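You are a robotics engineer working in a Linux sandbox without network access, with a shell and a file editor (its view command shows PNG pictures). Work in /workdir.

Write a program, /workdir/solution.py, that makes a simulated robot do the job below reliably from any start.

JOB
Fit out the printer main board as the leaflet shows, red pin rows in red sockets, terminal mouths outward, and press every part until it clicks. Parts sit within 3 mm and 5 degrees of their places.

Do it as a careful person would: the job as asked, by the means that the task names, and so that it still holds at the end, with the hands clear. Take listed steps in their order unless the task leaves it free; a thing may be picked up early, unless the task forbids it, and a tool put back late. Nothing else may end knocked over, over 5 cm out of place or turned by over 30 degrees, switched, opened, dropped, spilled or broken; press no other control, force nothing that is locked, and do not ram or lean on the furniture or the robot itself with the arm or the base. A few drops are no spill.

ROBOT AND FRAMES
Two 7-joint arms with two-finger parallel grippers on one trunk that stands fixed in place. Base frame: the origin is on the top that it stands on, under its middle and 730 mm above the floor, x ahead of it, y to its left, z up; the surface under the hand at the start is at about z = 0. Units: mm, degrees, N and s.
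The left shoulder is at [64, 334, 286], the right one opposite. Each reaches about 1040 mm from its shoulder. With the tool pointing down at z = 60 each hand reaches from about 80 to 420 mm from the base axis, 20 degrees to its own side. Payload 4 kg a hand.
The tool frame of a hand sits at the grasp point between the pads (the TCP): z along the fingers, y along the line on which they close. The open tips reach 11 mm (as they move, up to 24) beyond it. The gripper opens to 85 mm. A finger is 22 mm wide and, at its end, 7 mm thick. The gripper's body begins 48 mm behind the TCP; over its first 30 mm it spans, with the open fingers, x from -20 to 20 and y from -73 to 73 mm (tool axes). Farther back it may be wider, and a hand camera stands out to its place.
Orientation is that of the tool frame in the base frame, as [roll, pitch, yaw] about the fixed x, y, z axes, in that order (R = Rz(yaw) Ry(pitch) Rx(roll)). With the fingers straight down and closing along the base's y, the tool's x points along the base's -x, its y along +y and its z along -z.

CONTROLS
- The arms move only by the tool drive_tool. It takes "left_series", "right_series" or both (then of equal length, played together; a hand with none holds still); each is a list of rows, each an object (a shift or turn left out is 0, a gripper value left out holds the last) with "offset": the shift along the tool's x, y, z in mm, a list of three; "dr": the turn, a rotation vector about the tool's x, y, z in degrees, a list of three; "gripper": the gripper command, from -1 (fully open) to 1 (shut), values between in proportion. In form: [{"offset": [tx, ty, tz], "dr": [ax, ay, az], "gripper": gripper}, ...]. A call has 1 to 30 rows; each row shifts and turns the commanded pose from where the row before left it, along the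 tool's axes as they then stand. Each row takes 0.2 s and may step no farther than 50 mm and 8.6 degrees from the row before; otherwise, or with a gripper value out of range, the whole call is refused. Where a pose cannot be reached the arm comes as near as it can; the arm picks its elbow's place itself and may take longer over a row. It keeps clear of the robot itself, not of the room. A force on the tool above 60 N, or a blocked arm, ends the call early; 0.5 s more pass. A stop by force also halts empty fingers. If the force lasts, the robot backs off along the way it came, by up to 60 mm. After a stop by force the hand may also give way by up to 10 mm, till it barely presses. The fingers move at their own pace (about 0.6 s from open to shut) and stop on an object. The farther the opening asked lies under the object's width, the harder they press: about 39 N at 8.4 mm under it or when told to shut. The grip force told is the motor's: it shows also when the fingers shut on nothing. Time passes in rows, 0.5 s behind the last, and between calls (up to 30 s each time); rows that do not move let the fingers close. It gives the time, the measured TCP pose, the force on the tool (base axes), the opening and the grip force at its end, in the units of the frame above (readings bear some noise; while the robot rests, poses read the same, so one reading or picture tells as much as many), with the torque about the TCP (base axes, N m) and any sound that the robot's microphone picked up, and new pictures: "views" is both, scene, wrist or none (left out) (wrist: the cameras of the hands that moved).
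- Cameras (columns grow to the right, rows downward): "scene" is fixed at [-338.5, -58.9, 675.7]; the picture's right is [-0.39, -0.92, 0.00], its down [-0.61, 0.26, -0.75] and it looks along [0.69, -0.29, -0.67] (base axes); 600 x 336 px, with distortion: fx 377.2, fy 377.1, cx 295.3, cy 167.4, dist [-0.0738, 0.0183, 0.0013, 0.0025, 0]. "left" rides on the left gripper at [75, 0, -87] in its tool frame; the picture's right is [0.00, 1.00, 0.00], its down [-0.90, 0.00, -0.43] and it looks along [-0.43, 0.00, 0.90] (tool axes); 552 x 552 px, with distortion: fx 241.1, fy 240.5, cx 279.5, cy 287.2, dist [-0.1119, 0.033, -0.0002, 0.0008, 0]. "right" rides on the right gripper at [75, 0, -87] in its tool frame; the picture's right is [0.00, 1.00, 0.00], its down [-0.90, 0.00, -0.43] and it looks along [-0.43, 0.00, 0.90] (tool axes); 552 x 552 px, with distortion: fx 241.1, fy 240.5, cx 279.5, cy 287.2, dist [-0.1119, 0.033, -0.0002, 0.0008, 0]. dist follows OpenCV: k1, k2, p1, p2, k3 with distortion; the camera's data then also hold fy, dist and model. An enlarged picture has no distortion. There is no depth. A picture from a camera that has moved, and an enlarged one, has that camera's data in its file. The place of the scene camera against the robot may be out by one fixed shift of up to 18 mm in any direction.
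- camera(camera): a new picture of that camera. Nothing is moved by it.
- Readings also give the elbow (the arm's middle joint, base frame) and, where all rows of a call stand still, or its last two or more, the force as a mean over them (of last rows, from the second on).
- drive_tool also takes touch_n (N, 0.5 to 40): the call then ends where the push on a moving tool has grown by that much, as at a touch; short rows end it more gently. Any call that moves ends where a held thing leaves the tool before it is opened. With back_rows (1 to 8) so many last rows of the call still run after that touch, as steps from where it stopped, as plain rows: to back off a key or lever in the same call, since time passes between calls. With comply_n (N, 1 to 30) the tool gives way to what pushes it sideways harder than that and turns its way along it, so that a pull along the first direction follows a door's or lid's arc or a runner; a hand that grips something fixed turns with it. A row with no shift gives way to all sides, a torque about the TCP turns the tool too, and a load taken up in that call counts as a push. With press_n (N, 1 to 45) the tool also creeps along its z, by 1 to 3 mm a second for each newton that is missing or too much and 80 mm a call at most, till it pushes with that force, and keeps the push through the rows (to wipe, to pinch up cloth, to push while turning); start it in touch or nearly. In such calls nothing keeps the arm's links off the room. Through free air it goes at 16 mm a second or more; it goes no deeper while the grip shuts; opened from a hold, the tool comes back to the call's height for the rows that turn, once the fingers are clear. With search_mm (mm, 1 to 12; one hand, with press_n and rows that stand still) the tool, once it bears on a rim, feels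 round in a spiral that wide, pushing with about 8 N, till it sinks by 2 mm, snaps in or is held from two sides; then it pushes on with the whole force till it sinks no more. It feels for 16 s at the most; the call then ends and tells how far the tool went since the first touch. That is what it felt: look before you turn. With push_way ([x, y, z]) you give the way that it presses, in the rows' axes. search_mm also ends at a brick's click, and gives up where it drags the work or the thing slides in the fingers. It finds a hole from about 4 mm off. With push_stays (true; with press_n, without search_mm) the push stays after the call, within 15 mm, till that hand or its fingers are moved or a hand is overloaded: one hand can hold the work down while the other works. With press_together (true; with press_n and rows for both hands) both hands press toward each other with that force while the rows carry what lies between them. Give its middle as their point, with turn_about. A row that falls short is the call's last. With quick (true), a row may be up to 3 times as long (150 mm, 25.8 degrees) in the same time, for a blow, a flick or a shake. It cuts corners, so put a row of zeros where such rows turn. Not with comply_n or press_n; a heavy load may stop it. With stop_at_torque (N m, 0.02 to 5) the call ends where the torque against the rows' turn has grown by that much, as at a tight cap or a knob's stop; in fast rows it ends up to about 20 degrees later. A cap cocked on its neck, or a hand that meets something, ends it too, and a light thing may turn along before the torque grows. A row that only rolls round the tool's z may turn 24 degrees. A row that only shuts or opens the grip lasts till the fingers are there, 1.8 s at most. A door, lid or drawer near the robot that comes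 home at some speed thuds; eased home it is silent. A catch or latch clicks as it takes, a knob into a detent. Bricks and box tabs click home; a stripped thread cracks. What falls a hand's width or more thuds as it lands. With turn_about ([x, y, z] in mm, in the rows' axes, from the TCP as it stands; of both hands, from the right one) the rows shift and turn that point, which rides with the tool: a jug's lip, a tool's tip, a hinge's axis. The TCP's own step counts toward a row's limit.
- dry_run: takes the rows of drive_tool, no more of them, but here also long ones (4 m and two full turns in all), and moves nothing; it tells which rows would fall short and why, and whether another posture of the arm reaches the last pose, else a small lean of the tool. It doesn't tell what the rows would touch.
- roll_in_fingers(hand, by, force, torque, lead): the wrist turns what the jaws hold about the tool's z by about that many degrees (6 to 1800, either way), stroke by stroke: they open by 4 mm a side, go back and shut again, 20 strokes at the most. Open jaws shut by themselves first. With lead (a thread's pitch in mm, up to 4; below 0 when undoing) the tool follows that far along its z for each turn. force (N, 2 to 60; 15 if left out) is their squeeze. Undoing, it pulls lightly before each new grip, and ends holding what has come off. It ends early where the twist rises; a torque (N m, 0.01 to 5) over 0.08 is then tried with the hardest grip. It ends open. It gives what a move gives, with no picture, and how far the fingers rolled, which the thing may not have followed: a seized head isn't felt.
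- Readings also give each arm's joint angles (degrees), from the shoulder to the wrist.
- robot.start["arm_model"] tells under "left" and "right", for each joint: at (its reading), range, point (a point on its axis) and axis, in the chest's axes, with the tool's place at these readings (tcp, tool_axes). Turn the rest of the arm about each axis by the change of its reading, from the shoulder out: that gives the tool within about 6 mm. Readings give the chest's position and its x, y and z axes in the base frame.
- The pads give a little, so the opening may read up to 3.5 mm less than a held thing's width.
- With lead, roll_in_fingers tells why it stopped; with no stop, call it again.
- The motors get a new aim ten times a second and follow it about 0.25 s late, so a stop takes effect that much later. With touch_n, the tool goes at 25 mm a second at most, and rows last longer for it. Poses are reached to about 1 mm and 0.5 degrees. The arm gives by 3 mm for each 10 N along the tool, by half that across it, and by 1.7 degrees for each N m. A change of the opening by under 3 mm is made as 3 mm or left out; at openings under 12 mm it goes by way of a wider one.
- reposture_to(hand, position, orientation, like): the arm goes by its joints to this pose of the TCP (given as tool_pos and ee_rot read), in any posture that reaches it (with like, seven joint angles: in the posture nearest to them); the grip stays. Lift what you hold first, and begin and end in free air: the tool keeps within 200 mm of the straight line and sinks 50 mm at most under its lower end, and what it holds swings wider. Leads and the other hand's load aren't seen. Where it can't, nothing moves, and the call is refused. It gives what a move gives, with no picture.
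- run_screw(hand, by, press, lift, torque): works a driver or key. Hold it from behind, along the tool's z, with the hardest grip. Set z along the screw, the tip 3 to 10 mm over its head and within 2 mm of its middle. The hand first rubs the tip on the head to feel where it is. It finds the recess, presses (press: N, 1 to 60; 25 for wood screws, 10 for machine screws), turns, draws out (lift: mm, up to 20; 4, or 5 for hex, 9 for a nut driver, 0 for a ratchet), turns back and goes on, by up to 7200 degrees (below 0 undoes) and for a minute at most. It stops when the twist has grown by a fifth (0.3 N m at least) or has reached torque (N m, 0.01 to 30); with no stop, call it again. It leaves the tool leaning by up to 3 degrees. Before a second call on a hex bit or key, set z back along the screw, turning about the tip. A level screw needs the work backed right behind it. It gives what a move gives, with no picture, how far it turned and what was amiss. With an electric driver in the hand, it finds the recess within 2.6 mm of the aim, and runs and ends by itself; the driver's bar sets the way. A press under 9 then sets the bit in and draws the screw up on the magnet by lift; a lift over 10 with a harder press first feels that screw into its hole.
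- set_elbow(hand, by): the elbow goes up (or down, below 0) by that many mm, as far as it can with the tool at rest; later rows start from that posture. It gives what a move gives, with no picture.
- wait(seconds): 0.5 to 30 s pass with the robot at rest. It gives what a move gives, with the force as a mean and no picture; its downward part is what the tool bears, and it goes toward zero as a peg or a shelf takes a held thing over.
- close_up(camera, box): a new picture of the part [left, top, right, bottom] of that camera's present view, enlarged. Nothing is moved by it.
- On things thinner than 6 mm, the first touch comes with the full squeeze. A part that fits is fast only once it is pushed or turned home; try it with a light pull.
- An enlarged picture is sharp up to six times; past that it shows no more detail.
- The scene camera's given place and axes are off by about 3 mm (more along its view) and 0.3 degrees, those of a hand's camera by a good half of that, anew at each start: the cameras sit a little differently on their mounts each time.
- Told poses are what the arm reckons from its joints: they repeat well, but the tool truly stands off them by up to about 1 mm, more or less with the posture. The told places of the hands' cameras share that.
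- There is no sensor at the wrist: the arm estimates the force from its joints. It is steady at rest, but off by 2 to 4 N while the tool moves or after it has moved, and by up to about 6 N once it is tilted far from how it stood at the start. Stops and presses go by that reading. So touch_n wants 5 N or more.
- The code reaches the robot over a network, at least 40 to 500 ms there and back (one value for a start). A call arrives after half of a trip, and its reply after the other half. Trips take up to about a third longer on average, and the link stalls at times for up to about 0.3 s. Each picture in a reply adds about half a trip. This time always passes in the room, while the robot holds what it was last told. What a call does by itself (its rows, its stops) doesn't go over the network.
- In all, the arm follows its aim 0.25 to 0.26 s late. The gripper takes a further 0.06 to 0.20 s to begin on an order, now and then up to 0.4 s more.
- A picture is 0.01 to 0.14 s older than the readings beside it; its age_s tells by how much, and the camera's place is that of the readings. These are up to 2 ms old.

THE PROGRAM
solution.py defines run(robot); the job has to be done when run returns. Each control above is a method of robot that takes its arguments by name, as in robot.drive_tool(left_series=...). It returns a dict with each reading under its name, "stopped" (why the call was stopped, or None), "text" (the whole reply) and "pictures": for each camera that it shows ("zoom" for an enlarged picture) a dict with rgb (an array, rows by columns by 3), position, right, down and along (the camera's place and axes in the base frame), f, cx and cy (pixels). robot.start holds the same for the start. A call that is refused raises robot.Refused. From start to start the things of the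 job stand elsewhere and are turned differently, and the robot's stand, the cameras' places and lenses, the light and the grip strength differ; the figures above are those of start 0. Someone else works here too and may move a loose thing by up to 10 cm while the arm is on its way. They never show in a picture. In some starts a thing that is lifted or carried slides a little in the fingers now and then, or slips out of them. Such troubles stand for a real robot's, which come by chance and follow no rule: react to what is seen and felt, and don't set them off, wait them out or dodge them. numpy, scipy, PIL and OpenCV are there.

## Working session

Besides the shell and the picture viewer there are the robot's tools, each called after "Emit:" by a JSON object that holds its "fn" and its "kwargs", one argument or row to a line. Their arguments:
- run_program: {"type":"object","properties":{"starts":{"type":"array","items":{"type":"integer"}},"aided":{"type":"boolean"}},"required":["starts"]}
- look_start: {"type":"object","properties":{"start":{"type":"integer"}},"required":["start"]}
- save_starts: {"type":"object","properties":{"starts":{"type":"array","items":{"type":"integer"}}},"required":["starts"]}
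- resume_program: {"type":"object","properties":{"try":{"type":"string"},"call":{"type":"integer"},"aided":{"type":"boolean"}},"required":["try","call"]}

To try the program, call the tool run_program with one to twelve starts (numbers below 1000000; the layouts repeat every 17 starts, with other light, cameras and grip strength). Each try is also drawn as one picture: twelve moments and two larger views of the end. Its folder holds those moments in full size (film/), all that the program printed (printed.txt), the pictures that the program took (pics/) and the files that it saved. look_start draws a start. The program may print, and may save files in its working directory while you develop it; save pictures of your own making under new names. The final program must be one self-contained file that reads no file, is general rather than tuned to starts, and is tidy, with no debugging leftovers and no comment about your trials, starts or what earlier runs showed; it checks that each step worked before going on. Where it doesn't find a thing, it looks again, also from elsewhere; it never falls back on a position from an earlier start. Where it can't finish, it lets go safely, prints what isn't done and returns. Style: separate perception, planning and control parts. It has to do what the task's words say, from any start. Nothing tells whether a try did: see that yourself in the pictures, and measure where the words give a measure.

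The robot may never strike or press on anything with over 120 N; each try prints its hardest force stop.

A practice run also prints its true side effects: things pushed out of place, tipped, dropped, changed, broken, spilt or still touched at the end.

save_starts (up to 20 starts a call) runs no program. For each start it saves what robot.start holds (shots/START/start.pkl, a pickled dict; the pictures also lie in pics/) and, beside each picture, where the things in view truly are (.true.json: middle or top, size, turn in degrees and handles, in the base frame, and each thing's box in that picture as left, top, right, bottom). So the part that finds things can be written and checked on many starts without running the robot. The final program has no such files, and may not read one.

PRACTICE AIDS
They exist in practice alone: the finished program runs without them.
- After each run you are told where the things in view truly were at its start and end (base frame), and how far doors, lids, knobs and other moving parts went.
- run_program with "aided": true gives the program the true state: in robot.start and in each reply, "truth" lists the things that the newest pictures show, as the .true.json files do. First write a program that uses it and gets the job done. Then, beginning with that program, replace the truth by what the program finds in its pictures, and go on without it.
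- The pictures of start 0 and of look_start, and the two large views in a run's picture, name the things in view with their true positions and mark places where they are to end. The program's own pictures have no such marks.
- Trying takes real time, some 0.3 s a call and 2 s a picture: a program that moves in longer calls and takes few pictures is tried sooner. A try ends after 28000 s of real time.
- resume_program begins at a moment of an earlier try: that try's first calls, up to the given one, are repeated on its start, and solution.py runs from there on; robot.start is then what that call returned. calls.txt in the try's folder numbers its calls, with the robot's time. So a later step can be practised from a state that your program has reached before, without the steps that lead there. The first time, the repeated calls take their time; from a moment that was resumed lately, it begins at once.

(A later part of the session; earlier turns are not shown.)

```bash
cd /workdir && wc -l src/*.py && cat src/00_head.py src/05_boxes.py src/10_robot.py src/12_parts.py
```

```text
    95 src/00_head.py
    88 src/05_boxes.py
    79 src/07_shape.py
    67 src/10_robot.py
   130 src/12_parts.py
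    99 src/20_view.py
   306 src/25_fit.py
   201 src/27_find.py
    94 src/30_world.py
    70 src/40_kin.py
   186 src/45_motion.py
    50 src/47_sight.py
   176 src/50_grips.py
   278 src/55_plan.py
   129 src/60_arm.py
    70 src/65_crew.py
   103 src/70_scout.py
    83 src/80_handler.py
  2304 total
"""Fit out the printer main board as its leaflet shows."""
import contextlib
import functools
import heapq
import itertools

import cv2
import numpy as np
from scipy.spatial.transform import Rotation

# ======================================================================
# Geometry
# ======================================================================

X, Y, Z = np.eye(3)


def unit(v):
    v = np.asarray(v, float)
    return v / np.maximum(np.linalg.norm(v, axis=-1, keepdims=True), 1e-12)


def turn(axis, degrees):
    """Rotation matrix about an axis."""
    return Rotation.from_rotvec(unit(axis) * np.radians(degrees)).as_matrix()


def turns(index, radians):
    """Stack of rotation matrices about one coordinate axis."""
    c, s = np.cos(radians), np.sin(radians)
    a, b = (index + 1) % 3, (index + 2) % 3
    R = np.zeros(np.shape(radians) + (3, 3))
    R[..., index, index] = 1
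    R[..., a, a], R[..., a, b], R[..., b, a], R[..., b, b] = c, -s, s, c
    return R


def frame(R=None, p=(0, 0, 0)):
    """Homogeneous transform from a rotation and a place."""
    T = np.eye(4)
    if R is not None:
        T[:3, :3] = R
    T[:3, 3] = p
    return T


def shift(x=0.0, y=0.0, z=0.0):
    return frame(p=(x, y, z))


def inverse(T):
    return frame(T[:3, :3].T, -T[:3, :3].T @ T[:3, 3])


def apply(T, points):
    return np.asarray(points, float) @ T[:3, :3].T + T[:3, 3]


def moved(T, by):
    """The pose T, shifted in the base frame."""
    return frame(T[:3, :3], T[:3, 3] + by)


def angle_between(Ta, Tb):
    c = (np.trace(Ta[:3, :3].T @ Tb[:3, :3]) - 1) / 2
    return float(np.degrees(np.arccos(np.clip(c, -1, 1))))


def distance_between(Ta, Tb):
    return float(np.linalg.norm(Ta[:3, 3] - Tb[:3, 3]))


def blend(Ta, Tb, share):
    """The pose a share of the way from Ta to Tb."""
    vec = Rotation.from_matrix(Ta[:3, :3].T @ Tb[:3, :3]).as_rotvec()
    R = Ta[:3, :3] @ Rotation.from_rotvec(vec * share).as_matrix()
    return frame(R, Ta[:3, 3] + (Tb[:3, 3] - Ta[:3, 3]) * share)


def aligning(a, b):
    """The least rotation that takes direction a to direction b."""
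    a, b = unit(a), unit(b)
    axis = np.cross(a, b)
    if np.linalg.norm(axis) < 1e-9:
        if a @ b > 0:
            return np.eye(3)
        axis = np.cross(a, X if abs(a[0]) < 0.9 else Y)
    return turn(axis, np.degrees(np.arccos(np.clip(a @ b, -1, 1))))


def pointing_down(yaw, lean=0.0):
    """Tool orientation: fingers down, camera toward the yaw, leaning about the closing line."""
    return turn(Z, yaw) @ turn(X, 180) @ turn(Y, lean)


class Boxes:
    """A set of oriented boxes: middles, rotations and half sizes."""

    def __init__(self, middle=(), rotation=(), half=()):
        self.middle = np.asarray(middle, float).reshape(-1, 3)
        self.rotation = np.asarray(rotation, float).reshape(-1, 3, 3)
        self.half = np.asarray(half, float).reshape(-1, 3)

    @classmethod
    def spanning(cls, spans):
        """From rows of (x0, x1, y0, y1, z0, z1)."""
        s = np.sort(np.asarray(spans, float).reshape(-1, 3, 2), axis=2)
        return cls(s.mean(axis=2), np.tile(np.eye(3), (len(s), 1, 1)), (s[:, :, 1] - s[:, :, 0]) / 2)

    @classmethod
    def column(cls, x, y, radius, z0, z1):
        """Four crossed boxes that cover an upright cylinder."""
        half = [radius, radius * np.sin(np.pi / 8), (z1 - z0) / 2]
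        return cls([[x, y, (z0 + z1) / 2]] * 4, turns(2, np.arange(4) * np.pi / 4), [half] * 4)

    def __len__(self):
        return len(self.middle)

    def __add__(self, other):
        return Boxes(np.vstack([self.middle, other.middle]), np.vstack([self.rotation, other.rotation]),
                     np.vstack([self.half, other.half]))

    def __getitem__(self, which):
        return Boxes(self.middle[which], self.rotation[which], self.half[which])

    def at(self, T):
        """The boxes carried to a pose, or to each of a stack of poses."""
        T = np.asarray(T).reshape(-1, 1, 4, 4)
        R = T[..., :3, :3]
        middle = (R @ self.middle[..., None])[..., 0] + T[..., :3, 3]
        return Boxes(middle, R @ self.rotation, np.tile(self.half, (len(T), 1)))

    def grown(self, by):
        return Boxes(self.middle, self.rotation, self.half + by)

    def corners(self):
        signs = np.array(list(itertools.product((-1, 1), repeat=3)))
        local = signs[None] * self.half[:, None]
        return (local @ self.rotation.transpose(0, 2, 1) + self.middle[:, None]).reshape(-1, 3)

    def distances(self, points):
        """Distance of each point to each box (zero inside)."""
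        points = np.reshape(points, (-1, 3))
        local = (points[None] - self.middle[:, None]) @ self.rotation
        return np.linalg.norm(np.maximum(np.abs(local) - self.half[:, None], 0), axis=2).T

    def clearances(self, other, far=20.0):
        """For each of these boxes, its least gap to the others (below 0 if they overlap), up to far."""
        result = np.full(len(self), float(far))
        if not len(other) or not len(self):
            return result
        reach = np.linalg.norm(self.half, axis=1)
        i, j = np.nonzero(other.distances(self.middle) < reach[:, None] + far)
        if not len(i):
            return result
        back = self.rotation[i].transpose(0, 2, 1)
        R = back @ other.rotation[j]
        t = (back @ (other.middle[j] - self.middle[i])[..., None])[..., 0]
        a, b, size = self.half[i], other.half[j], np.abs(R)
        gap = np.maximum((np.abs(t) - a - (size @ b[..., None])[..., 0]).max(axis=1),
                         (np.abs(t[:, None] @ R) - a[:, None] @ size - b[:, None])[:, 0].max(axis=1))
        n, p = [1, 2, 0], [2, 0, 1]
        cross = (np.abs(t[:, p, None] * R[:, n] - t[:, n, None] * R[:, p])
                 - a[:, n, None] * size[:, p] - a[:, p, None] * size[:, n]
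                 - b[:, None, n] * size[:, :, p] - b[:, None, p] * size[:, :, n])
        length = np.sqrt(np.maximum(1 - R ** 2, 0))
        cross = np.where(length > 0.02, cross / np.maximum(length, 0.02), -np.inf)
        np.minimum.at(result, i, np.maximum(gap, cross.max(axis=(1, 2))))
        return result

    def entries(self, origin, directions):
        """Where rays origin + t * direction enter each box: t (inf if they miss), rays by boxes."""
        start = ((origin - self.middle)[:, None] @ self.rotation)
        way = directions[None] @ self.rotation
        with np.errstate(divide="ignore", invalid="ignore"):
            step = 1 / np.where(np.abs(way) < 1e-9, 1e-9, way)
        centre, spread = -start * step, np.abs(step) * self.half[:, None]
        near, far = centre - spread, centre + spread
        near = np.maximum(np.maximum(near[..., 0], near[..., 1]), near[..., 2])
        far = np.minimum(np.minimum(far[..., 0], far[..., 1]), far[..., 2])
        return np.where((near < far) & (near > 0), near, np.inf).T


# ======================================================================
# What is known beforehand: the robot and its cell
# ======================================================================

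HANDS = ("left", "right")
FULL_OPENING = 85.0
PAD_HALF_WIDTH, PAD_LENGTH, PAD_THICKNESS = 11.0, 37.5, 7.5
CAMERA_MOUNT = frame(np.array([[0, 1, 0], [-0.9026, 0, -0.4305], [-0.4305, 0, 0.9026]]).T, (75, 0, -87.4))
BENCH = frame(turn(Z, -45))        # x runs along the wall behind the bench, y toward it
WALL_CLEAR_TO = 415.0              # the whiteboard's tray stands out to here
LEAFLET_CLEAR_AT = 295.0           # open fingers pass over the leaflet's top here
SURVEY_HEIGHT = 335.0              # the hands are well above anything on the bench here
PARKED = {"left": frame(pointing_down(225), (250, 150, 350)), "right": frame(pointing_down(135), (260, -660, 340))}


def on_bench(u, v, z):
    return apply(BENCH, np.stack(np.broadcast_arrays(u, v, z), axis=-1))


def tip_reach(opening):
    """How far the finger tips lie beyond the TCP; the fingers swing on an arc."""
    return np.sqrt(57.15 ** 2 - (opening / 2 - 4.9) ** 2) - 32.5


def both_sides(spans):
    return spans + [(x0, x1, -y0, -y1, z0, z1) for x0, x1, y0, y1, z0, z1 in spans]


def pad_boxes(narrow, wide=None):
    """The space the pads sweep between two openings, in the tool frame."""
    wide = narrow if wide is None else wide
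    tip = max(tip_reach(narrow), tip_reach(wide))
    return Boxes.spanning(both_sides([(-PAD_HALF_WIDTH, PAD_HALF_WIDTH, narrow / 2, wide / 2 + PAD_THICKNESS,
                                       tip_reach(wide) - PAD_LENGTH, tip)]))


def finger_boxes(narrow, wide=None):
    wide = narrow if wide is None else wide
    tip, inner, outer = tip_reach(narrow), narrow / 2, wide / 2
    return pad_boxes(narrow, wide) + Boxes.spanning(both_sides([
        (-7.5, 7.5, inner + 7, outer + 13.5, tip - 40, tip - 6.5),
        (-14.5, 14.5, inner, outer + 20, tip - 62, tip_reach(wide) - 36),
        (-14.5, 14.5, inner, outer + 33, tip - 62, tip_reach(wide) - 43)]))


HAND_BODY = Boxes.spanning([
    (-20, 20, -56, 56, -75, -37), (-20, 20, -73, 73, -100, -50),
    (-38, 38, -27, 27, -260, -98), (-27, 27, -38, 38, -260, -98),
    (-56, -30, -14, 14, -123, -81), (63, 100, -15, 15, -118, -80),
    (30, 80, -46, 46, -172, -105)]).grown(4)
HAND_BALLS = np.array([(0, 0, -235, 45), (20, 0, -160, 68), (0, 0, -85, 75), (82, 0, -98, 28), (0, 0, -15, 50)], float)


def hand_boxes(narrow, wide=None):
    return finger_boxes(narrow, wide) + HAND_BODY


def cell_boxes():
    """The wall, the shelf on it with its brace, the next bench and the trunk."""
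    wall = Boxes.spanning([(-1500, 1500, WALL_CLEAR_TO, 900, -100, 1500), (-1500, -295, 80, 900, 735, 1500),
                           (-1500, -335, 140, 900, 600, 735), (-1500, -335, -320, 900, -100, 350)]).at(BENCH)
    pole = Boxes.spanning([(-24, 24, -24, 24, 0, 660), (-70, 90, -90, 90, 620, 800)])
    trunk = (Boxes.column(0, 0, 50, 0, 80) + Boxes.spanning([(-100, 80, -32, 32, 76, 112)])
             + pole.at(frame(turn(Y, -14), (0, 0, 100))))
    return wall + trunk.grown(5)


# ======================================================================
# What is known beforehand: the kit and the leaflet's steps
# ======================================================================

ANY_WAY = np.array([aligning(Z, way) @ turn(Z, spin) for way in spread_directions(130) for spin in range(0, 360, 18)])
UPRIGHT = np.array([turn(Z, spin) for spin in range(0, 360, 4)])


class Kind:
    """A kind of thing: how it looks, the room it takes, and the sides (their normals) it can lie on.

    Its origin is in the middle of its underside. Its body may be gripped, its pins may not. It looks much the
    same when turned about z by a multiple of the period; twins are the other poses that it can be mistaken in.
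    """

    def __init__(self, name, shape, body, pins=(), marks=(), period=360, twins=(), rests=(Z,), ways=ANY_WAY):
        self.name, self.shape, self.marks = name, shape, marks
        self.body, self.solid = Boxes.spanning(body), Boxes.spanning(list(body) + list(pins))
        self.alike = [turn(Z, angle) for angle in range(0, 360, period)]
        self.twins, self.rests, self.ways = twins, rests, ways


def span(length, width, z0, z1, x=0.0, y=0.0):
    return x - length / 2, x + length / 2, y - width / 2, y + width / 2, z0, z1


def half_turn(axis, z=0.0):
    return shift(z=z) @ frame(turn(axis, 180)) @ shift(z=-z)


def pin_rows(apart):
    """The two rows of pins under a module, the red one toward -x."""
    pieces = []
    for colour, x in ((RED, -apart / 2), (BLACK, apart / 2)):
        pieces += [(colour, *span(2.4, 20.25, 6, 8.5, x)), (colour, *span(2.4, 20.25, 10.1, 10.2, x))]
        pieces += [(GOLD, *span(0.64, 0.64, 0, 11.45, x, (i - 3.5) * 2.54)) for i in range(8)]
    return pieces


def fuse(name, colour):
    pieces = [(colour, *span(18.4, 3.8, 6.6, 16.6)), (colour, *span(18.8, 5.2, 16.6, 18.9))]
    pieces += [(GREY, *span(5.35, 0.6, 0, 6.6, x)) for x in (-4.62, 4.62)]
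    return Kind(name, Shape(pieces), [span(18.9, 4.2, 6.6, 16.6), span(19, 5.4, 16.6, 19)], [span(14.6, 0.7, 0, 6.6)],
                (colour,), 180, [half_turn(X, 12.75)], [turn(X, 86.6) @ Z, turn(X, -86.6) @ Z])


def terminal(name, colour, ways):
    """A terminal block, its mouths toward -y."""
    length, places = ways * 5.08 + 3.66, (np.arange(ways) - (ways - 1) / 2) * 5.08
    pieces = [(colour, *span(length, 12.65, 6.85, 20.5)), (colour, *span(length - 1.7, 9, 0, 6.85))]
    mouths = [(BLACK, *span(3.2, 0.2, 10.8, 15.5, x, -6.33)) for x in places]
    screws = [(GREY, *span(3, 3, 20.5, 21, x)) for x in places]
    return Kind(name, Shape(pieces + mouths, screws), [span(length - 1.7, 9, 0, 7), span(length + 0.2, 13, 7, 21)], [],
                (colour,), 180, [half_turn(Z)], [Z, Y, -Y, X, -X, -Z])


def pocket_rim(outer, inner, z0, z1):
    """The four walls between an outer and an inner length and width."""
    (x, y), (dx, dy) = np.add(outer, inner) / 4, np.subtract(outer, inner) / 2
    return [wall for side in (-1, 1) for wall in (span(dx, outer[1], z0, z1, x=side * x), span(outer[0], dy, z0, z1, y=side * y))]


DRIVER = Kind("stepper driver",
              Shape(pin_rows(12.7) + [(WHITE, *span(15.1, 20.25, 8.5, 10.1)), (BLUE, *span(9.1, 12.95, 10.1, 22))]),
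              [span(15.24, 20.32, 6, 10.1), span(9.1, 13, 10.1, 22)], [span(13.4, 18.5, 0, 11.5)],
              (BLUE, RED), rests=[Z, turn(Y, 104.4) @ Z, turn(Y, -104.4) @ Z, turn(X, 107.1) @ Z, turn(X, -107.1) @ Z, -Z])
RADIO = Kind("radio module",
             Shape(pin_rows(22.86) + [(NAVY, *span(25.7, 33.75, 8.5, 10.1)), (GREY, *span(13.9, 16.9, 10.1, 13.15, y=-0.5))]),
             [span(25.4, 20.32, 6, 8.5), span(25.7, 34, 8.5, 10.1), span(14, 18, 10.1, 13.2)], [span(23.5, 18.5, 0, 11.5)],
             (NAVY,), rests=[Z, turn(Y, 82.6) @ Z, turn(Y, -82.6) @ Z, -Z])
RED_FUSE, YELLOW_FUSE = fuse("red fuse", RED), fuse("yellow fuse", YELLOW)
GREEN_TERMINAL, ORANGE_TERMINAL = terminal("green terminal", LIME, 4), terminal("orange terminal", ORANGE, 2)
BRIDGE = Kind("fan bridge",
              Shape([(ORANGE, *piece) for piece in [span(164, 47.9, 0, 4.8)] + pocket_rim((46.9, 46.9), (42, 42), 4.8, 9)],
                    [(GREY, *span(28, 28, -0.02, 4.82))], spacing=2),
              [span(164, 48, 0, 5)] + pocket_rim((47, 47), (41, 41), 5, 9), [], (ORANGE,), 180, ways=UPRIGHT)
FAN = Kind("fan", Shape([(BLACK, *span(39.8, 39.8, 0, 13.7))], [(WHITE, *span(12, 12, 13, 13.75))], spacing=1.5),
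           [span(40, 40, 0, 14)], [], (BLACK,), 90, [half_turn(X, 6.85)], [Z, X, -X, Y, -Y, -Z])

DRIVER_PLACES = [(x, 24) for x in (-48, -24, 0, 24, 48)]
RADIO_PLACE, FUSE_PLACES, GREEN_PLACE, ORANGE_PLACE = (-47, -26), [(-5, -19), (22, -19)], (8, -40), (52, -34)
POSTS = [(-75.5, 24), (75.5, 24)]


def main_board():
    sockets = [(colour, *span(4.1, 21.7, 10, 18.5, x + side * apart / 2, y))
               for (x, y), apart in [(place, 12.7) for place in DRIVER_PLACES] + [(RADIO_PLACE, 22.86)]
               for colour, side in ((RED, -1), (BLACK, 1))]
    sockets += [(BLACK, *span(20.5, 6.8, 10, 18, *place)) for place in FUSE_PLACES]
    sockets += [(LIME, *span(26.2, 12.85, 10, 18, *GREEN_PLACE)), (ORANGE, *span(16.1, 12.85, 10, 18, *ORANGE_PLACE))]
    stripes = [(colour, *span(20.3, 2.8, 10, 10.1, x, y - 5.3)) for colour, (x, y) in zip((RED, YELLOW), FUSE_PLACES)]
    posts = [span(*size, *place) for place in POSTS for size in ((12, 12, 6, 43), (6.2, 6.2, 43, 53))]
    base, card, capacitors = span(164, 108, 0, 6), span(138, 98, 6, 10), span(104, 7, 10, 17.5, y=43)
    shape = Shape(sockets + stripes + [(GREEN, *card)], [(GREY, *piece) for piece in posts + [base]], 1.5, 1500)
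    return Kind("main board", shape, [piece[1:] for piece in sockets] + posts + [base, card, capacitors],
                marks=(RED,), ways=UPRIGHT)


BOARD = main_board()
LEAFLET_SIZE, LEAFLET_LEAN = (420, 306), 30
WORK_BOARD_SIZE = (520, 220, 12)
WORK_BOARD_PIECES = [span(*WORK_BOARD_SIZE[:2], 0, 12)] + [span(10, 58, 12, 21.5, x, -70) for x in (-211, -121)]
WORK_BOARD = Kind("work board", Shape([(GREY, *piece) for piece in WORK_BOARD_PIECES], spacing=20), WORK_BOARD_PIECES)
STAND = Kind("fuse stand", Shape([(GREY, *wall) for wall in pocket_rim((21.4, 7.8), (16.6, 3), 0, 8)],
                                 [(BLACK, *span(15, 1.4, 0, 7.1)), (GREY, *span(16.6, 3, 0, 7))]), [span(21.4, 7.8, 0, 8)])
STAND_PLACES = [(129, 69.3, 12), (184, 69.3, 12)]       # on the work board


class Seat:
    """Where a kind of part goes on its carrier, how deep it sinks in, and the turns that are all the same.

    The tool may slant from the part's axis by so many degrees as it puts the part in.
    """

    def __init__(self, kind, carrier, place, depth, period=360, slant=30):
        self.kind, self.carrier, self.depth, self.slant = kind, carrier, depth, slant
        self.poses = [frame(turn(Z, angle), place) for angle in range(0, 360, period)]


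STEPS = ([Seat(DRIVER, BOARD, (*place, 12.5), 6) for place in DRIVER_PLACES]
         + [Seat(RADIO, BOARD, (*RADIO_PLACE, 12.5), 6)]
         + [Seat(kind, BOARD, (*place, 11.4), 6.6, 180, 55) for kind, place in zip((RED_FUSE, YELLOW_FUSE), FUSE_PLACES)]
         + [Seat(GREEN_TERMINAL, BOARD, (*GREEN_PLACE, 11.1), 6.9), Seat(ORANGE_TERMINAL, BOARD, (*ORANGE_PLACE, 11.1), 6.9),
            Seat(BRIDGE, BOARD, (0, 24, 43), 10, 180), Seat(FAN, BRIDGE, (0, 0, 5), 4, 90)])
KIT = [seat.kind for seat in STEPS]
IN_STAND = {kind: Seat(kind, STAND, (0, 0, 1.4), 6.6, 180, 55) for kind in (RED_FUSE, YELLOW_FUSE)}
CUES = {NAVY: [DRIVER, RADIO], ORANGE: [BRIDGE, ORANGE_TERMINAL], YELLOW: [YELLOW_FUSE], LIME: [GREEN_TERMINAL],
        BLACK: [FAN], RED: [RED_FUSE, DRIVER, RADIO]}
```

```bash
cd /workdir && cat src/30_world.py src/40_kin.py src/45_motion.py src/47_sight.py
```

```text
# ======================================================================
# Perception: what is known of the bench
# ======================================================================

LOOSE_THINGS_TOP = 36.0


class Thing:
    """A thing of a known kind at a known pose."""

    def __init__(self, kind, pose):
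        self.kind, self.pose = kind, pose
        self.seat = None            # the seat that it has been put into
        self.views = []             # the pictures taken of it where it lies now

    @property
    def middle(self):
        return apply(self.pose, self.kind.shape.middle)

    @property
    def solid(self):
        return self.kind.solid.at(self.pose)


class World:
    """The things found so far, and the room that is kept clear of for want of a closer look."""

    def __init__(self):
        self.room = cell_boxes() + Boxes.spanning([(-2000, 2000, -2000, 2000, -50, 0)])
        self.unexplored = Boxes.spanning([(-900, 900, -900, 900, 0, 100), (220, 900, -900, 900, 0, SURVEY_HEIGHT - 50)])
        self.leaflet = Boxes()
        self.things = []

    def all(self, kind):
        return [thing for thing in self.things if thing.kind is kind]

    def the(self, kind):
        return next(iter(self.all(kind)), None)

    def loose(self):
        """The parts that are still to be fitted."""
        return [thing for thing in self.things if thing.kind in KIT and not thing.seat]

    @contextlib.contextmanager
    def supposing(self, part, pose):
        """For planning ahead: as if a part lay elsewhere."""
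        real, part.pose = part.pose, pose
        yield
        part.pose = real

    def stand_of(self, part):
        """The stand that a part stands in, if any."""
        return next((stand for stand in self.all(STAND) if distance_between(stand.pose, part.pose) < 4 and part.pose[2, 2] > 0.9), None)

    def missing(self):
        return {kind for kind in KIT if len(self.all(kind)) < KIT.count(kind)}

    def put(self, thing, pose):
        """Note where a thing is; what is seated on it goes along."""
        for rider in self.things:
            if rider.seat and rider.seat.carrier is thing.kind:
                self.put(rider, pose @ inverse(thing.pose) @ rider.pose)
        thing.pose = pose
        if thing not in self.things:
            self.things.append(thing)

    def solids(self, *without):
        return sum((thing.solid for thing in self.things if thing not in without), Boxes())

    def obstacles(self, *without):
        """All that is solid, with a margin for what is not known exactly."""
        return sum((thing.solid.grown((1.5, 1.5, 0) if thing.kind is WORK_BOARD else 0.8)
                    for thing in self.things if thing not in without), self.room + self.leaflet)

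    def level_under(self, points):
        """The height of the bench, or of the work board on it, under each point."""
        local = apply(inverse(self.the(WORK_BOARD).pose), points)
        return WORK_BOARD_SIZE[2] * np.all(np.abs(local[..., :2]) < np.array(WORK_BOARD_SIZE[:2]) / 2, axis=-1)

    def settled(self, kind, T):
        """A seen pose, laid exactly on one of the kind's sides and on a level of the bench if it nearly is."""
        flat = laid_flat(kind, T)
        if np.radians(angle_between(flat, T)) * kind.shape.radius > 1.6:
            return T
        lowest = kind.shape.boxes.at(flat).corners()[:, 2].min()
        level = min((0, WORK_BOARD_SIZE[2]), key=lambda z: abs(z - lowest))
        return moved(flat, (level - lowest) * Z) if abs(level - lowest) < 3 else flat


def laid_flat(kind, T):
    """A pose, tipped about the thing's middle onto the nearest of its sides."""
    middle = apply(T, kind.shape.middle)
    up = max((T[:3, :3] @ rest for rest in kind.rests), key=lambda way: way[2])
    return shift(*middle) @ frame(aligning(up, Z)) @ shift(*-middle) @ T
# ======================================================================
# Planning: kinematics
# ======================================================================

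class Kinematics:
    """Closed-form kinematics of one arm, built from the robot's own description of it."""

    def __init__(self, model, chest):
        points = np.array(model["point"] + [model["tcp"]], float)
        axes = unit(model["axis"])
        tool = np.array(model["tool_axes"], float).T
        for i, reading in enumerate(model["at"]):
            R = turn(axes[i], -reading)
            points[i + 1:] = (points[i + 1:] - points[i]) @ R.T + points[i]
            axes[i + 1:] = axes[i + 1:] @ R.T
            tool = R @ tool
        self.sign = np.round(axes.sum(axis=1))
        self.limits = np.radians(model["range"])
        self.shoulder = np.array([points[0, 0], points[0, 1], points[1, 2]]) + chest
        self.upper = points[3, 2] - points[1, 2]
        self.fore = points[5, 2] - points[3, 2]
        self.hand = points[7, 2] - points[5, 2]
        self.side_upper = points[2, 1] - points[0, 1]
        self.side_fore = points[6, 1] - points[2, 1]
        self.mount = np.round(tool)

    def forward(self, q):
        """Elbow, wrist and tool pose for a stack of postures (radians)."""
        a = np.atleast_2d(q) * self.sign
        R = turns(2, a[:, 0]) @ turns(1, a[:, 1])
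        elbow = self.shoulder + R @ np.array([0, self.side_upper, self.upper])
        R = R @ turns(2, a[:, 2]) @ turns(1, a[:, 3])
        wrist = elbow + R @ np.array([0, self.side_fore, self.fore])
        R = R @ turns(2, a[:, 4]) @ turns(1, a[:, 5]) @ turns(2, a[:, 6]) @ self.mount
        T = np.tile(np.eye(4), (len(a), 1, 1))
        T[:, :3, :3], T[:, :3, 3] = R, wrist + R[:, :, 2] * self.hand
        return elbow, wrist, T

    def backward(self, T, twists):
        """For each of a stack of tool poses, the postures that reach it with these twists of the upper arm, or NaN."""
        T = np.reshape(T, (-1, 1, 4, 4))
        x, y, z = np.moveaxis(T[..., :3, 3] - T[..., :3, 2] * self.hand - self.shoulder, -1, 0)
        a3 = np.tile(np.repeat(np.asarray(twists, float) * self.sign[2], 4), (len(T), 1))
        back = np.tile([1, 1, -1, -1], len(twists))
        flip = np.tile([1, -1, 1, -1], len(twists))
        c3, s3 = np.cos(a3), np.sin(a3)
        d1, d2, L1, L2 = self.side_upper, self.side_fore, self.upper, self.fore
        A, B = 2 * L1 * L2, 2 * d1 * L2 * s3
        C = x ** 2 + y ** 2 + z ** 2 - L1 ** 2 - L2 ** 2 - d1 ** 2 - d2 ** 2 - 2 * d1 * d2 * c3
        with np.errstate(invalid="ignore"):
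            a4 = np.arctan2(B, A) + np.arccos(C / np.hypot(A, B))
            wx = L2 * np.sin(a4) * c3 - d2 * s3
            wy = L2 * np.sin(a4) * s3 + d2 * c3 + d1
            wz = L1 + L2 * np.cos(a4)
            out = back * np.sqrt(x ** 2 + y ** 2 - wy ** 2)
        a2 = np.arctan2(out, z) - np.arctan2(wx, wz)
        a1 = np.arctan2(y, x) - np.arctan2(wy, out)
        R = turns(2, a1) @ turns(1, a2) @ turns(2, a3) @ turns(1, a4)
        M = R.swapaxes(-1, -2) @ (T[..., :3, :3] @ self.mount.T)
        a6 = flip * np.arccos(np.clip(M[..., 2, 2], -1, 1))
        a5 = np.arctan2(flip * M[..., 1, 2], flip * M[..., 0, 2])
        a7 = np.arctan2(flip * M[..., 2, 1], -flip * M[..., 2, 0])
        return (np.stack([a1, a2, a3, a4, a5, a6, a7], axis=-1) * self.sign + np.pi) % (2 * np.pi) - np.pi

    def margin(self, q):
        """Least room to a joint's stop, in degrees."""
        room = np.minimum(q - self.limits[:, 0], self.limits[:, 1] - q)
        return np.degrees(np.nan_to_num(room, nan=-1.0).min(axis=-1))


# ======================================================================
# Planning: collision-free postures and paths
# ======================================================================

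TWISTS = np.radians(np.arange(-160, 161, 10.0))
TRAVEL_MARGIN = 8.0


def joint_travel(qa, qb):
    """A cost for going from one posture to another."""
    change = np.abs(qa - qb)
    return change.max(axis=-1) / 3 + change[..., :6].sum(axis=-1) / 5


class Reach:
    """Which postures of one arm are free, and paths between them."""

    def __init__(self, kinematics):
        self.kin = kinematics
        x, y, z = kinematics.shoulder
        self.base = Boxes.column(x, y, 53, 0, z - 110) + Boxes.column(x, y, 66, z - 110, z + 55)
        self.random = np.random.default_rng(0)

    def links(self, q):
        """Balls along the upper arm and the forearm, their radii, and the tool poses."""
        elbow, wrist, T = self.kin.forward(q)
        up, fore = np.array([0.2, 0.4, 0.6, 0.8, 1.0]), np.array([0.25, 0.5, 0.75, 1.0])
        shoulder = self.kin.shoulder
        balls = np.concatenate([shoulder + up[:, None] * (elbow - shoulder)[:, None],
                                elbow[:, None] + fore[:, None] * (wrist - elbow)[:, None]], axis=1)
        return balls, np.array([62, 58, 58, 62, 72, 60, 52, 50, 60.0]), T

    def limbs(self, q):
        """Boxes around the arm without its hand, at one posture."""
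        (elbow,), (wrist,), _ = self.kin.forward(q)
        return sum((Boxes((a + b) / 2, aligning(Z, b - a), (75, 75, np.linalg.norm(b - a) / 2 + 70))
                    for a, b in ((self.kin.shoulder, elbow), (elbow, wrist))), self.base)

    def body(self, q):
        """The whole arm at one posture, as an obstacle for the other one."""
        return self.limbs(q) + hand_boxes(FULL_OPENING).at(self.kin.forward(q)[2]).grown(20)

    def slack(self, q, obstacles):
        """How much more room than they need the links have from the obstacles, and the hand from its own arm."""
        balls, radii, T = self.links(q)
        room = obstacles.distances(balls).min(axis=1).reshape(len(q), -1) - radii
        own = self.base.distances(balls[:, 6:]).min(axis=1).reshape(len(q), -1) - radii[6:]
        hand = HAND_BALLS[:, :3] @ T[:, :3, :3].transpose(0, 2, 1) + T[:, None, :3, 3]
        fold = (np.linalg.norm(hand[:, :, None] - balls[:, None, :4], axis=3)
                - HAND_BALLS[:, 3, None] - radii[:4]).min(axis=(1, 2))
        return np.minimum(np.minimum(room.min(axis=1), own.min(axis=1)) - TRAVEL_MARGIN, fold - 5)

    def strain(self, q):
        """How awkward postures are: near a stop or a stretched wrist, or with the elbow swung out."""
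        elbow, wrist, _ = self.kin.forward(q)
        line = unit(wrist - self.kin.shoulder)
        out = elbow - self.kin.shoulder
        out = unit(out - line * np.sum(out * line, axis=1, keepdims=True))
        up = unit(Z - line * line[:, 2:])
        swing = np.degrees(np.arccos(np.clip(np.sum(out * up, axis=1), -1, 1)))
        d = np.degrees(np.abs(q))
        return ((swing / 35) ** 2 + (np.maximum(25 - self.kin.margin(q), 0) / 14) ** 2
                + (np.maximum(25 - d[:, 5], 0) / 9) ** 2 + (np.maximum(30 - d[:, 3], 0) / 10) ** 2
                + (np.maximum(d[:, 2] - 90, 0) / 70) ** 2)

    def solutions(self, T, twists):
        """For each of a stack of tool poses, some postures and their strains, which are endless if they are of no use."""
        q = self.kin.backward(T, twists)
        usable = (self.kin.margin(q) > 4) & (np.abs(q[..., 5]) > np.radians(10)) & (q[..., 3] > np.radians(16))
        strains = np.full(usable.shape, np.inf)
        strains[usable] = self.strain(q[usable])
        return q, np.where(strains < 7, strains, np.inf)

    def least_strains(self, T):
        """Roughly, the least strain with which each of a stack of tool poses is reached."""
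        return self.solutions(T, TWISTS[4:-4:3])[1].min(axis=1)

    def postures(self, T, obstacles, near=None):
        """Free postures for a tool pose and their costs, the best first."""
        q, cost = self.solutions(T, TWISTS)
        q, cost = q[np.isfinite(cost)], cost[np.isfinite(cost)]
        if len(q):
            free = self.slack(q, obstacles) > 0
            q, cost = q[free], cost[free]
        if near is not None:
            cost = cost + joint_travel(q, near)
        order = np.argsort(cost)
        return q[order], cost[order]

    def follow(self, q, T):
        """The posture that a short straight move from q to the pose T ends in, or None."""
        found = self.kin.backward(T, q[2] + np.radians([0, -4, 4, -8, 8]))[0]
        found = found[(self.kin.margin(found) > 3) & (found[:, 3] > np.radians(10))]
        if not len(found):
            return None
        best = found[np.argmin(np.abs(found - q).sum(axis=1))]
        return best if np.abs(best - q).max() < np.radians(45) else None

    def swing_clear(self, qa, qb, obstacles, hand, ceiling):
        """Whether the arm may go from one posture to another straight by its joints, its tool under a ceiling."""
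        count = int(np.degrees(np.abs(qb - qa).max()) / 2) + 2
        q = qa + np.linspace(0, 1, count)[1:, None] * (qb - qa)
        T = self.kin.forward(np.vstack([qa, q]))[2]
        p = T[:, :3, 3]
        chord = unit(p[-1] - p[0])
        along = np.clip((p - p[0]) @ chord, 0, np.linalg.norm(p[-1] - p[0]))
        if (np.linalg.norm(p - p[0] - along[:, None] * chord, axis=1).max() > 120 or p[:, 2].max() > ceiling
                or p[:, 2].min() < min(p[0, 2], p[-1, 2]) - 25 or T[:, 2, 2].max() > 0.1):
            return False
        solid = obstacles + self.base
        first = hand.at(T[0]).clearances(solid, TRAVEL_MARGIN + 1).min()
        needed = np.minimum(TRAVEL_MARGIN, first - 0.5 + np.linalg.norm(p[1:] - p[0], axis=1) * 0.1)
        least_slack = min(0, self.slack(qa[None], obstacles)[0] - 0.5)
        for some in (slice(None, None, 4), slice(None)):
            room = hand.at(T[1:][some]).clearances(solid, TRAVEL_MARGIN + 1).reshape(-1, len(hand)).min(axis=1)
            if (room < needed[some]).any() or self.slack(q[some], obstacles).min() < least_slack:
                return False
        return True

    def carried(self, q, place):
        """The posture q with its tool brought to a place by the shoulder and the elbow alone."""
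        steps = np.eye(7)[[0, 1, 3]] * 0.01
        for _ in range(6):
            p = self.kin.forward(np.vstack([q, q + steps]))[2][:, :3, 3]
            q = q + np.clip(np.linalg.lstsq((p[1:] - p[0]).T, place - p[0], rcond=0.02)[0], -30, 30) @ steps
            q = np.clip(q, self.kin.limits[:, 0] + 0.08, self.kin.limits[:, 1] - 0.08)
        return q

    def via(self, qa, qb, share, height, obstacles, stray=0.0):
        """A free posture a share of the way from qa to qb, with the tool at a height on the straight line, or None.

        It may stray from that at random.
        """
        q = qa + share * (qb - qa) + self.random.normal(0, 0.5 * stray, 7)
        Ta, Tb, T = self.kin.forward(np.array([qa, qb, q]))[2]
        line = Ta + share * (Tb - Ta)
        place = (*(line[:2, 3] + self.random.normal(0, 120 * stray, 2)), max(line[2, 3], height))
        axis = line[:3, 2] - self.random.uniform(0, 2 * stray) * Z
        found = np.vstack([self.carried(q, place), self.postures(frame(aligning(T[:3, 2], axis) @ T[:3, :3], place), obstacles)[0]])
        slack = self.slack(found, obstacles)
        costs = joint_travel(found, q) + np.maximum(15 - slack, 0) / 25 + 0.25 * (np.arange(len(found)) == 0)
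        costs[(slack < 0) | (np.abs(found[:, 5]) < np.radians(7))] = np.inf
        return found[costs.argmin()] if np.isfinite(costs.min()) else None

    def path(self, qa, qb, obstacles, hand):
        """Postures to pass on the way from qa to qb, as low as may be; None if there is no way."""
        def clear(a, b):
            return self.swing_clear(a, b, obstacles, hand, top + 50)

        ends = self.kin.forward(np.array([qa, qb]))[2][:, 2, 3]
        for height, pieces, tries in ((0, 1, 0), (90, 4, 0), (120, 4, 0), (120, 8, 40), (180, 6, 60), (340, 4, 100), (500, 2, 150)):
            top = max(height, *ends)
            vias = [self.via(qa, qb, share, height, obstacles) for share in np.linspace(0, 1, pieces + 1) if height]
            way = [qa, *(q for q in vias if q is not None), qb]
            if not all(map(clear, way, way[1:])):
                strays = (self.via(qa, qb, self.random.uniform(), self.random.uniform(max(height - 200, 90), top + 20),
                                   obstacles, self.random.uniform(0.1, 1)) for _ in range(tries))
                way = tries and way_through(qa, qb, itertools.chain(vias, strays), clear)
            if way:
                return shortened(way, clear)
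        return None


def way_through(qa, qb, postures, clear):
    """Grow a tree of clear moves from each end toward one posture after another, until the two meet."""
    trees = [[[qa]], [[qb]]]
    for goal in (q for q in postures if q is not None):
        arrived = []
        for tree, free in zip(trees, (clear, lambda a, b: clear(b, a))):
            nearest = sorted(tree, key=lambda branch: np.linalg.norm(branch[-1] - goal))[:3]
            branch = next((branch for branch in nearest if free(branch[-1], goal)), None)
            if branch:
                tree.append(branch + [goal])
                arrived.append(tree[-1])
        if len(arrived) == 2:
            return arrived[0] + arrived[1][-2::-1]
    return None


def shortened(way, clear):
    """A way without its first posture, and without those that can be passed by."""
    kept, i = [], 0
    while i < len(way) - 1:
        i = next((j for j in range(len(way) - 1, i + 1, -1) if clear(way[i], way[j])), i + 1)
        kept.append(way[i])
    return kept
# ======================================================================
# Planning: where to look from
# ======================================================================

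# the tool's lean, and the angle from the tool's axis at which the place is seen
STANCES = ((0, 0), (0, 15), (0, 30), (0, -14), (-15, 30), (20, -12), (-25, 20), (25, 25), (-35, 5), (40, 25))


def camera_toward(place, yaw, lean, angle, distance):
    """The tool pose whose camera sees a place from a distance."""
    R = pointing_down(yaw, lean)
    return frame(R, place - R @ (CAMERA_MOUNT[:3, 3] + distance * turn(Y, -angle) @ Z))


def in_sight(eye, place, spread, obstacles):
    """The share of a patch around a place that the obstacles leave visible."""
    across = aligning(Z, eye - place)[:, :2].T * spread
    targets = place + np.vstack([np.zeros(3), across, -across])
    sight = targets - eye
    return np.mean(obstacles.entries(eye, unit(sight)).min(axis=1) > np.linalg.norm(sight, axis=1) - spread - 4)


def viewpoints(reach, now, place, spread, distance, obstacles, unexplored, hand, earlier=(), slant=25):
    """Postures that look at a place with their costs, the best first; earlier views are to be complemented."""
    solid, found = obstacles + reach.base, []
    for (lean, angle), yaw in itertools.product(STANCES, range(15, 360, 30)):
        for farther in (0, 50, 120):
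            T = camera_toward(place, yaw, lean, angle, distance + farther)
            if hand.at(T).clearances(solid + unexplored, 15).min() > 12:
                break
        else:
            continue
        eye = apply(T, CAMERA_MOUNT[:3, 3])
        way = unit(eye - place)
        cost = farther / 40 + ((np.degrees(np.arccos(way[2])) - slant) / 20) ** 2
        cost += 12 * (1 - in_sight(eye, place, spread, solid))
        for view in earlier:
            parallax = np.degrees(np.arccos(np.clip(way @ unit(view.eye - place), -1, 1)))
            cost += (max(50 - parallax, 0) / 12) ** 2
        found.append((cost, T))
    options = []
    for cost, T in sorted(found, key=lambda option: option[0]):
        if options and cost > min(option[0] for option in options) + 1:
            break
        postures, costs = reach.postures(T, obstacles + unexplored, now)
        if len(postures):
            options.append((cost + costs[0], postures[0]))
    return sorted(options, key=lambda option: option[0])
```

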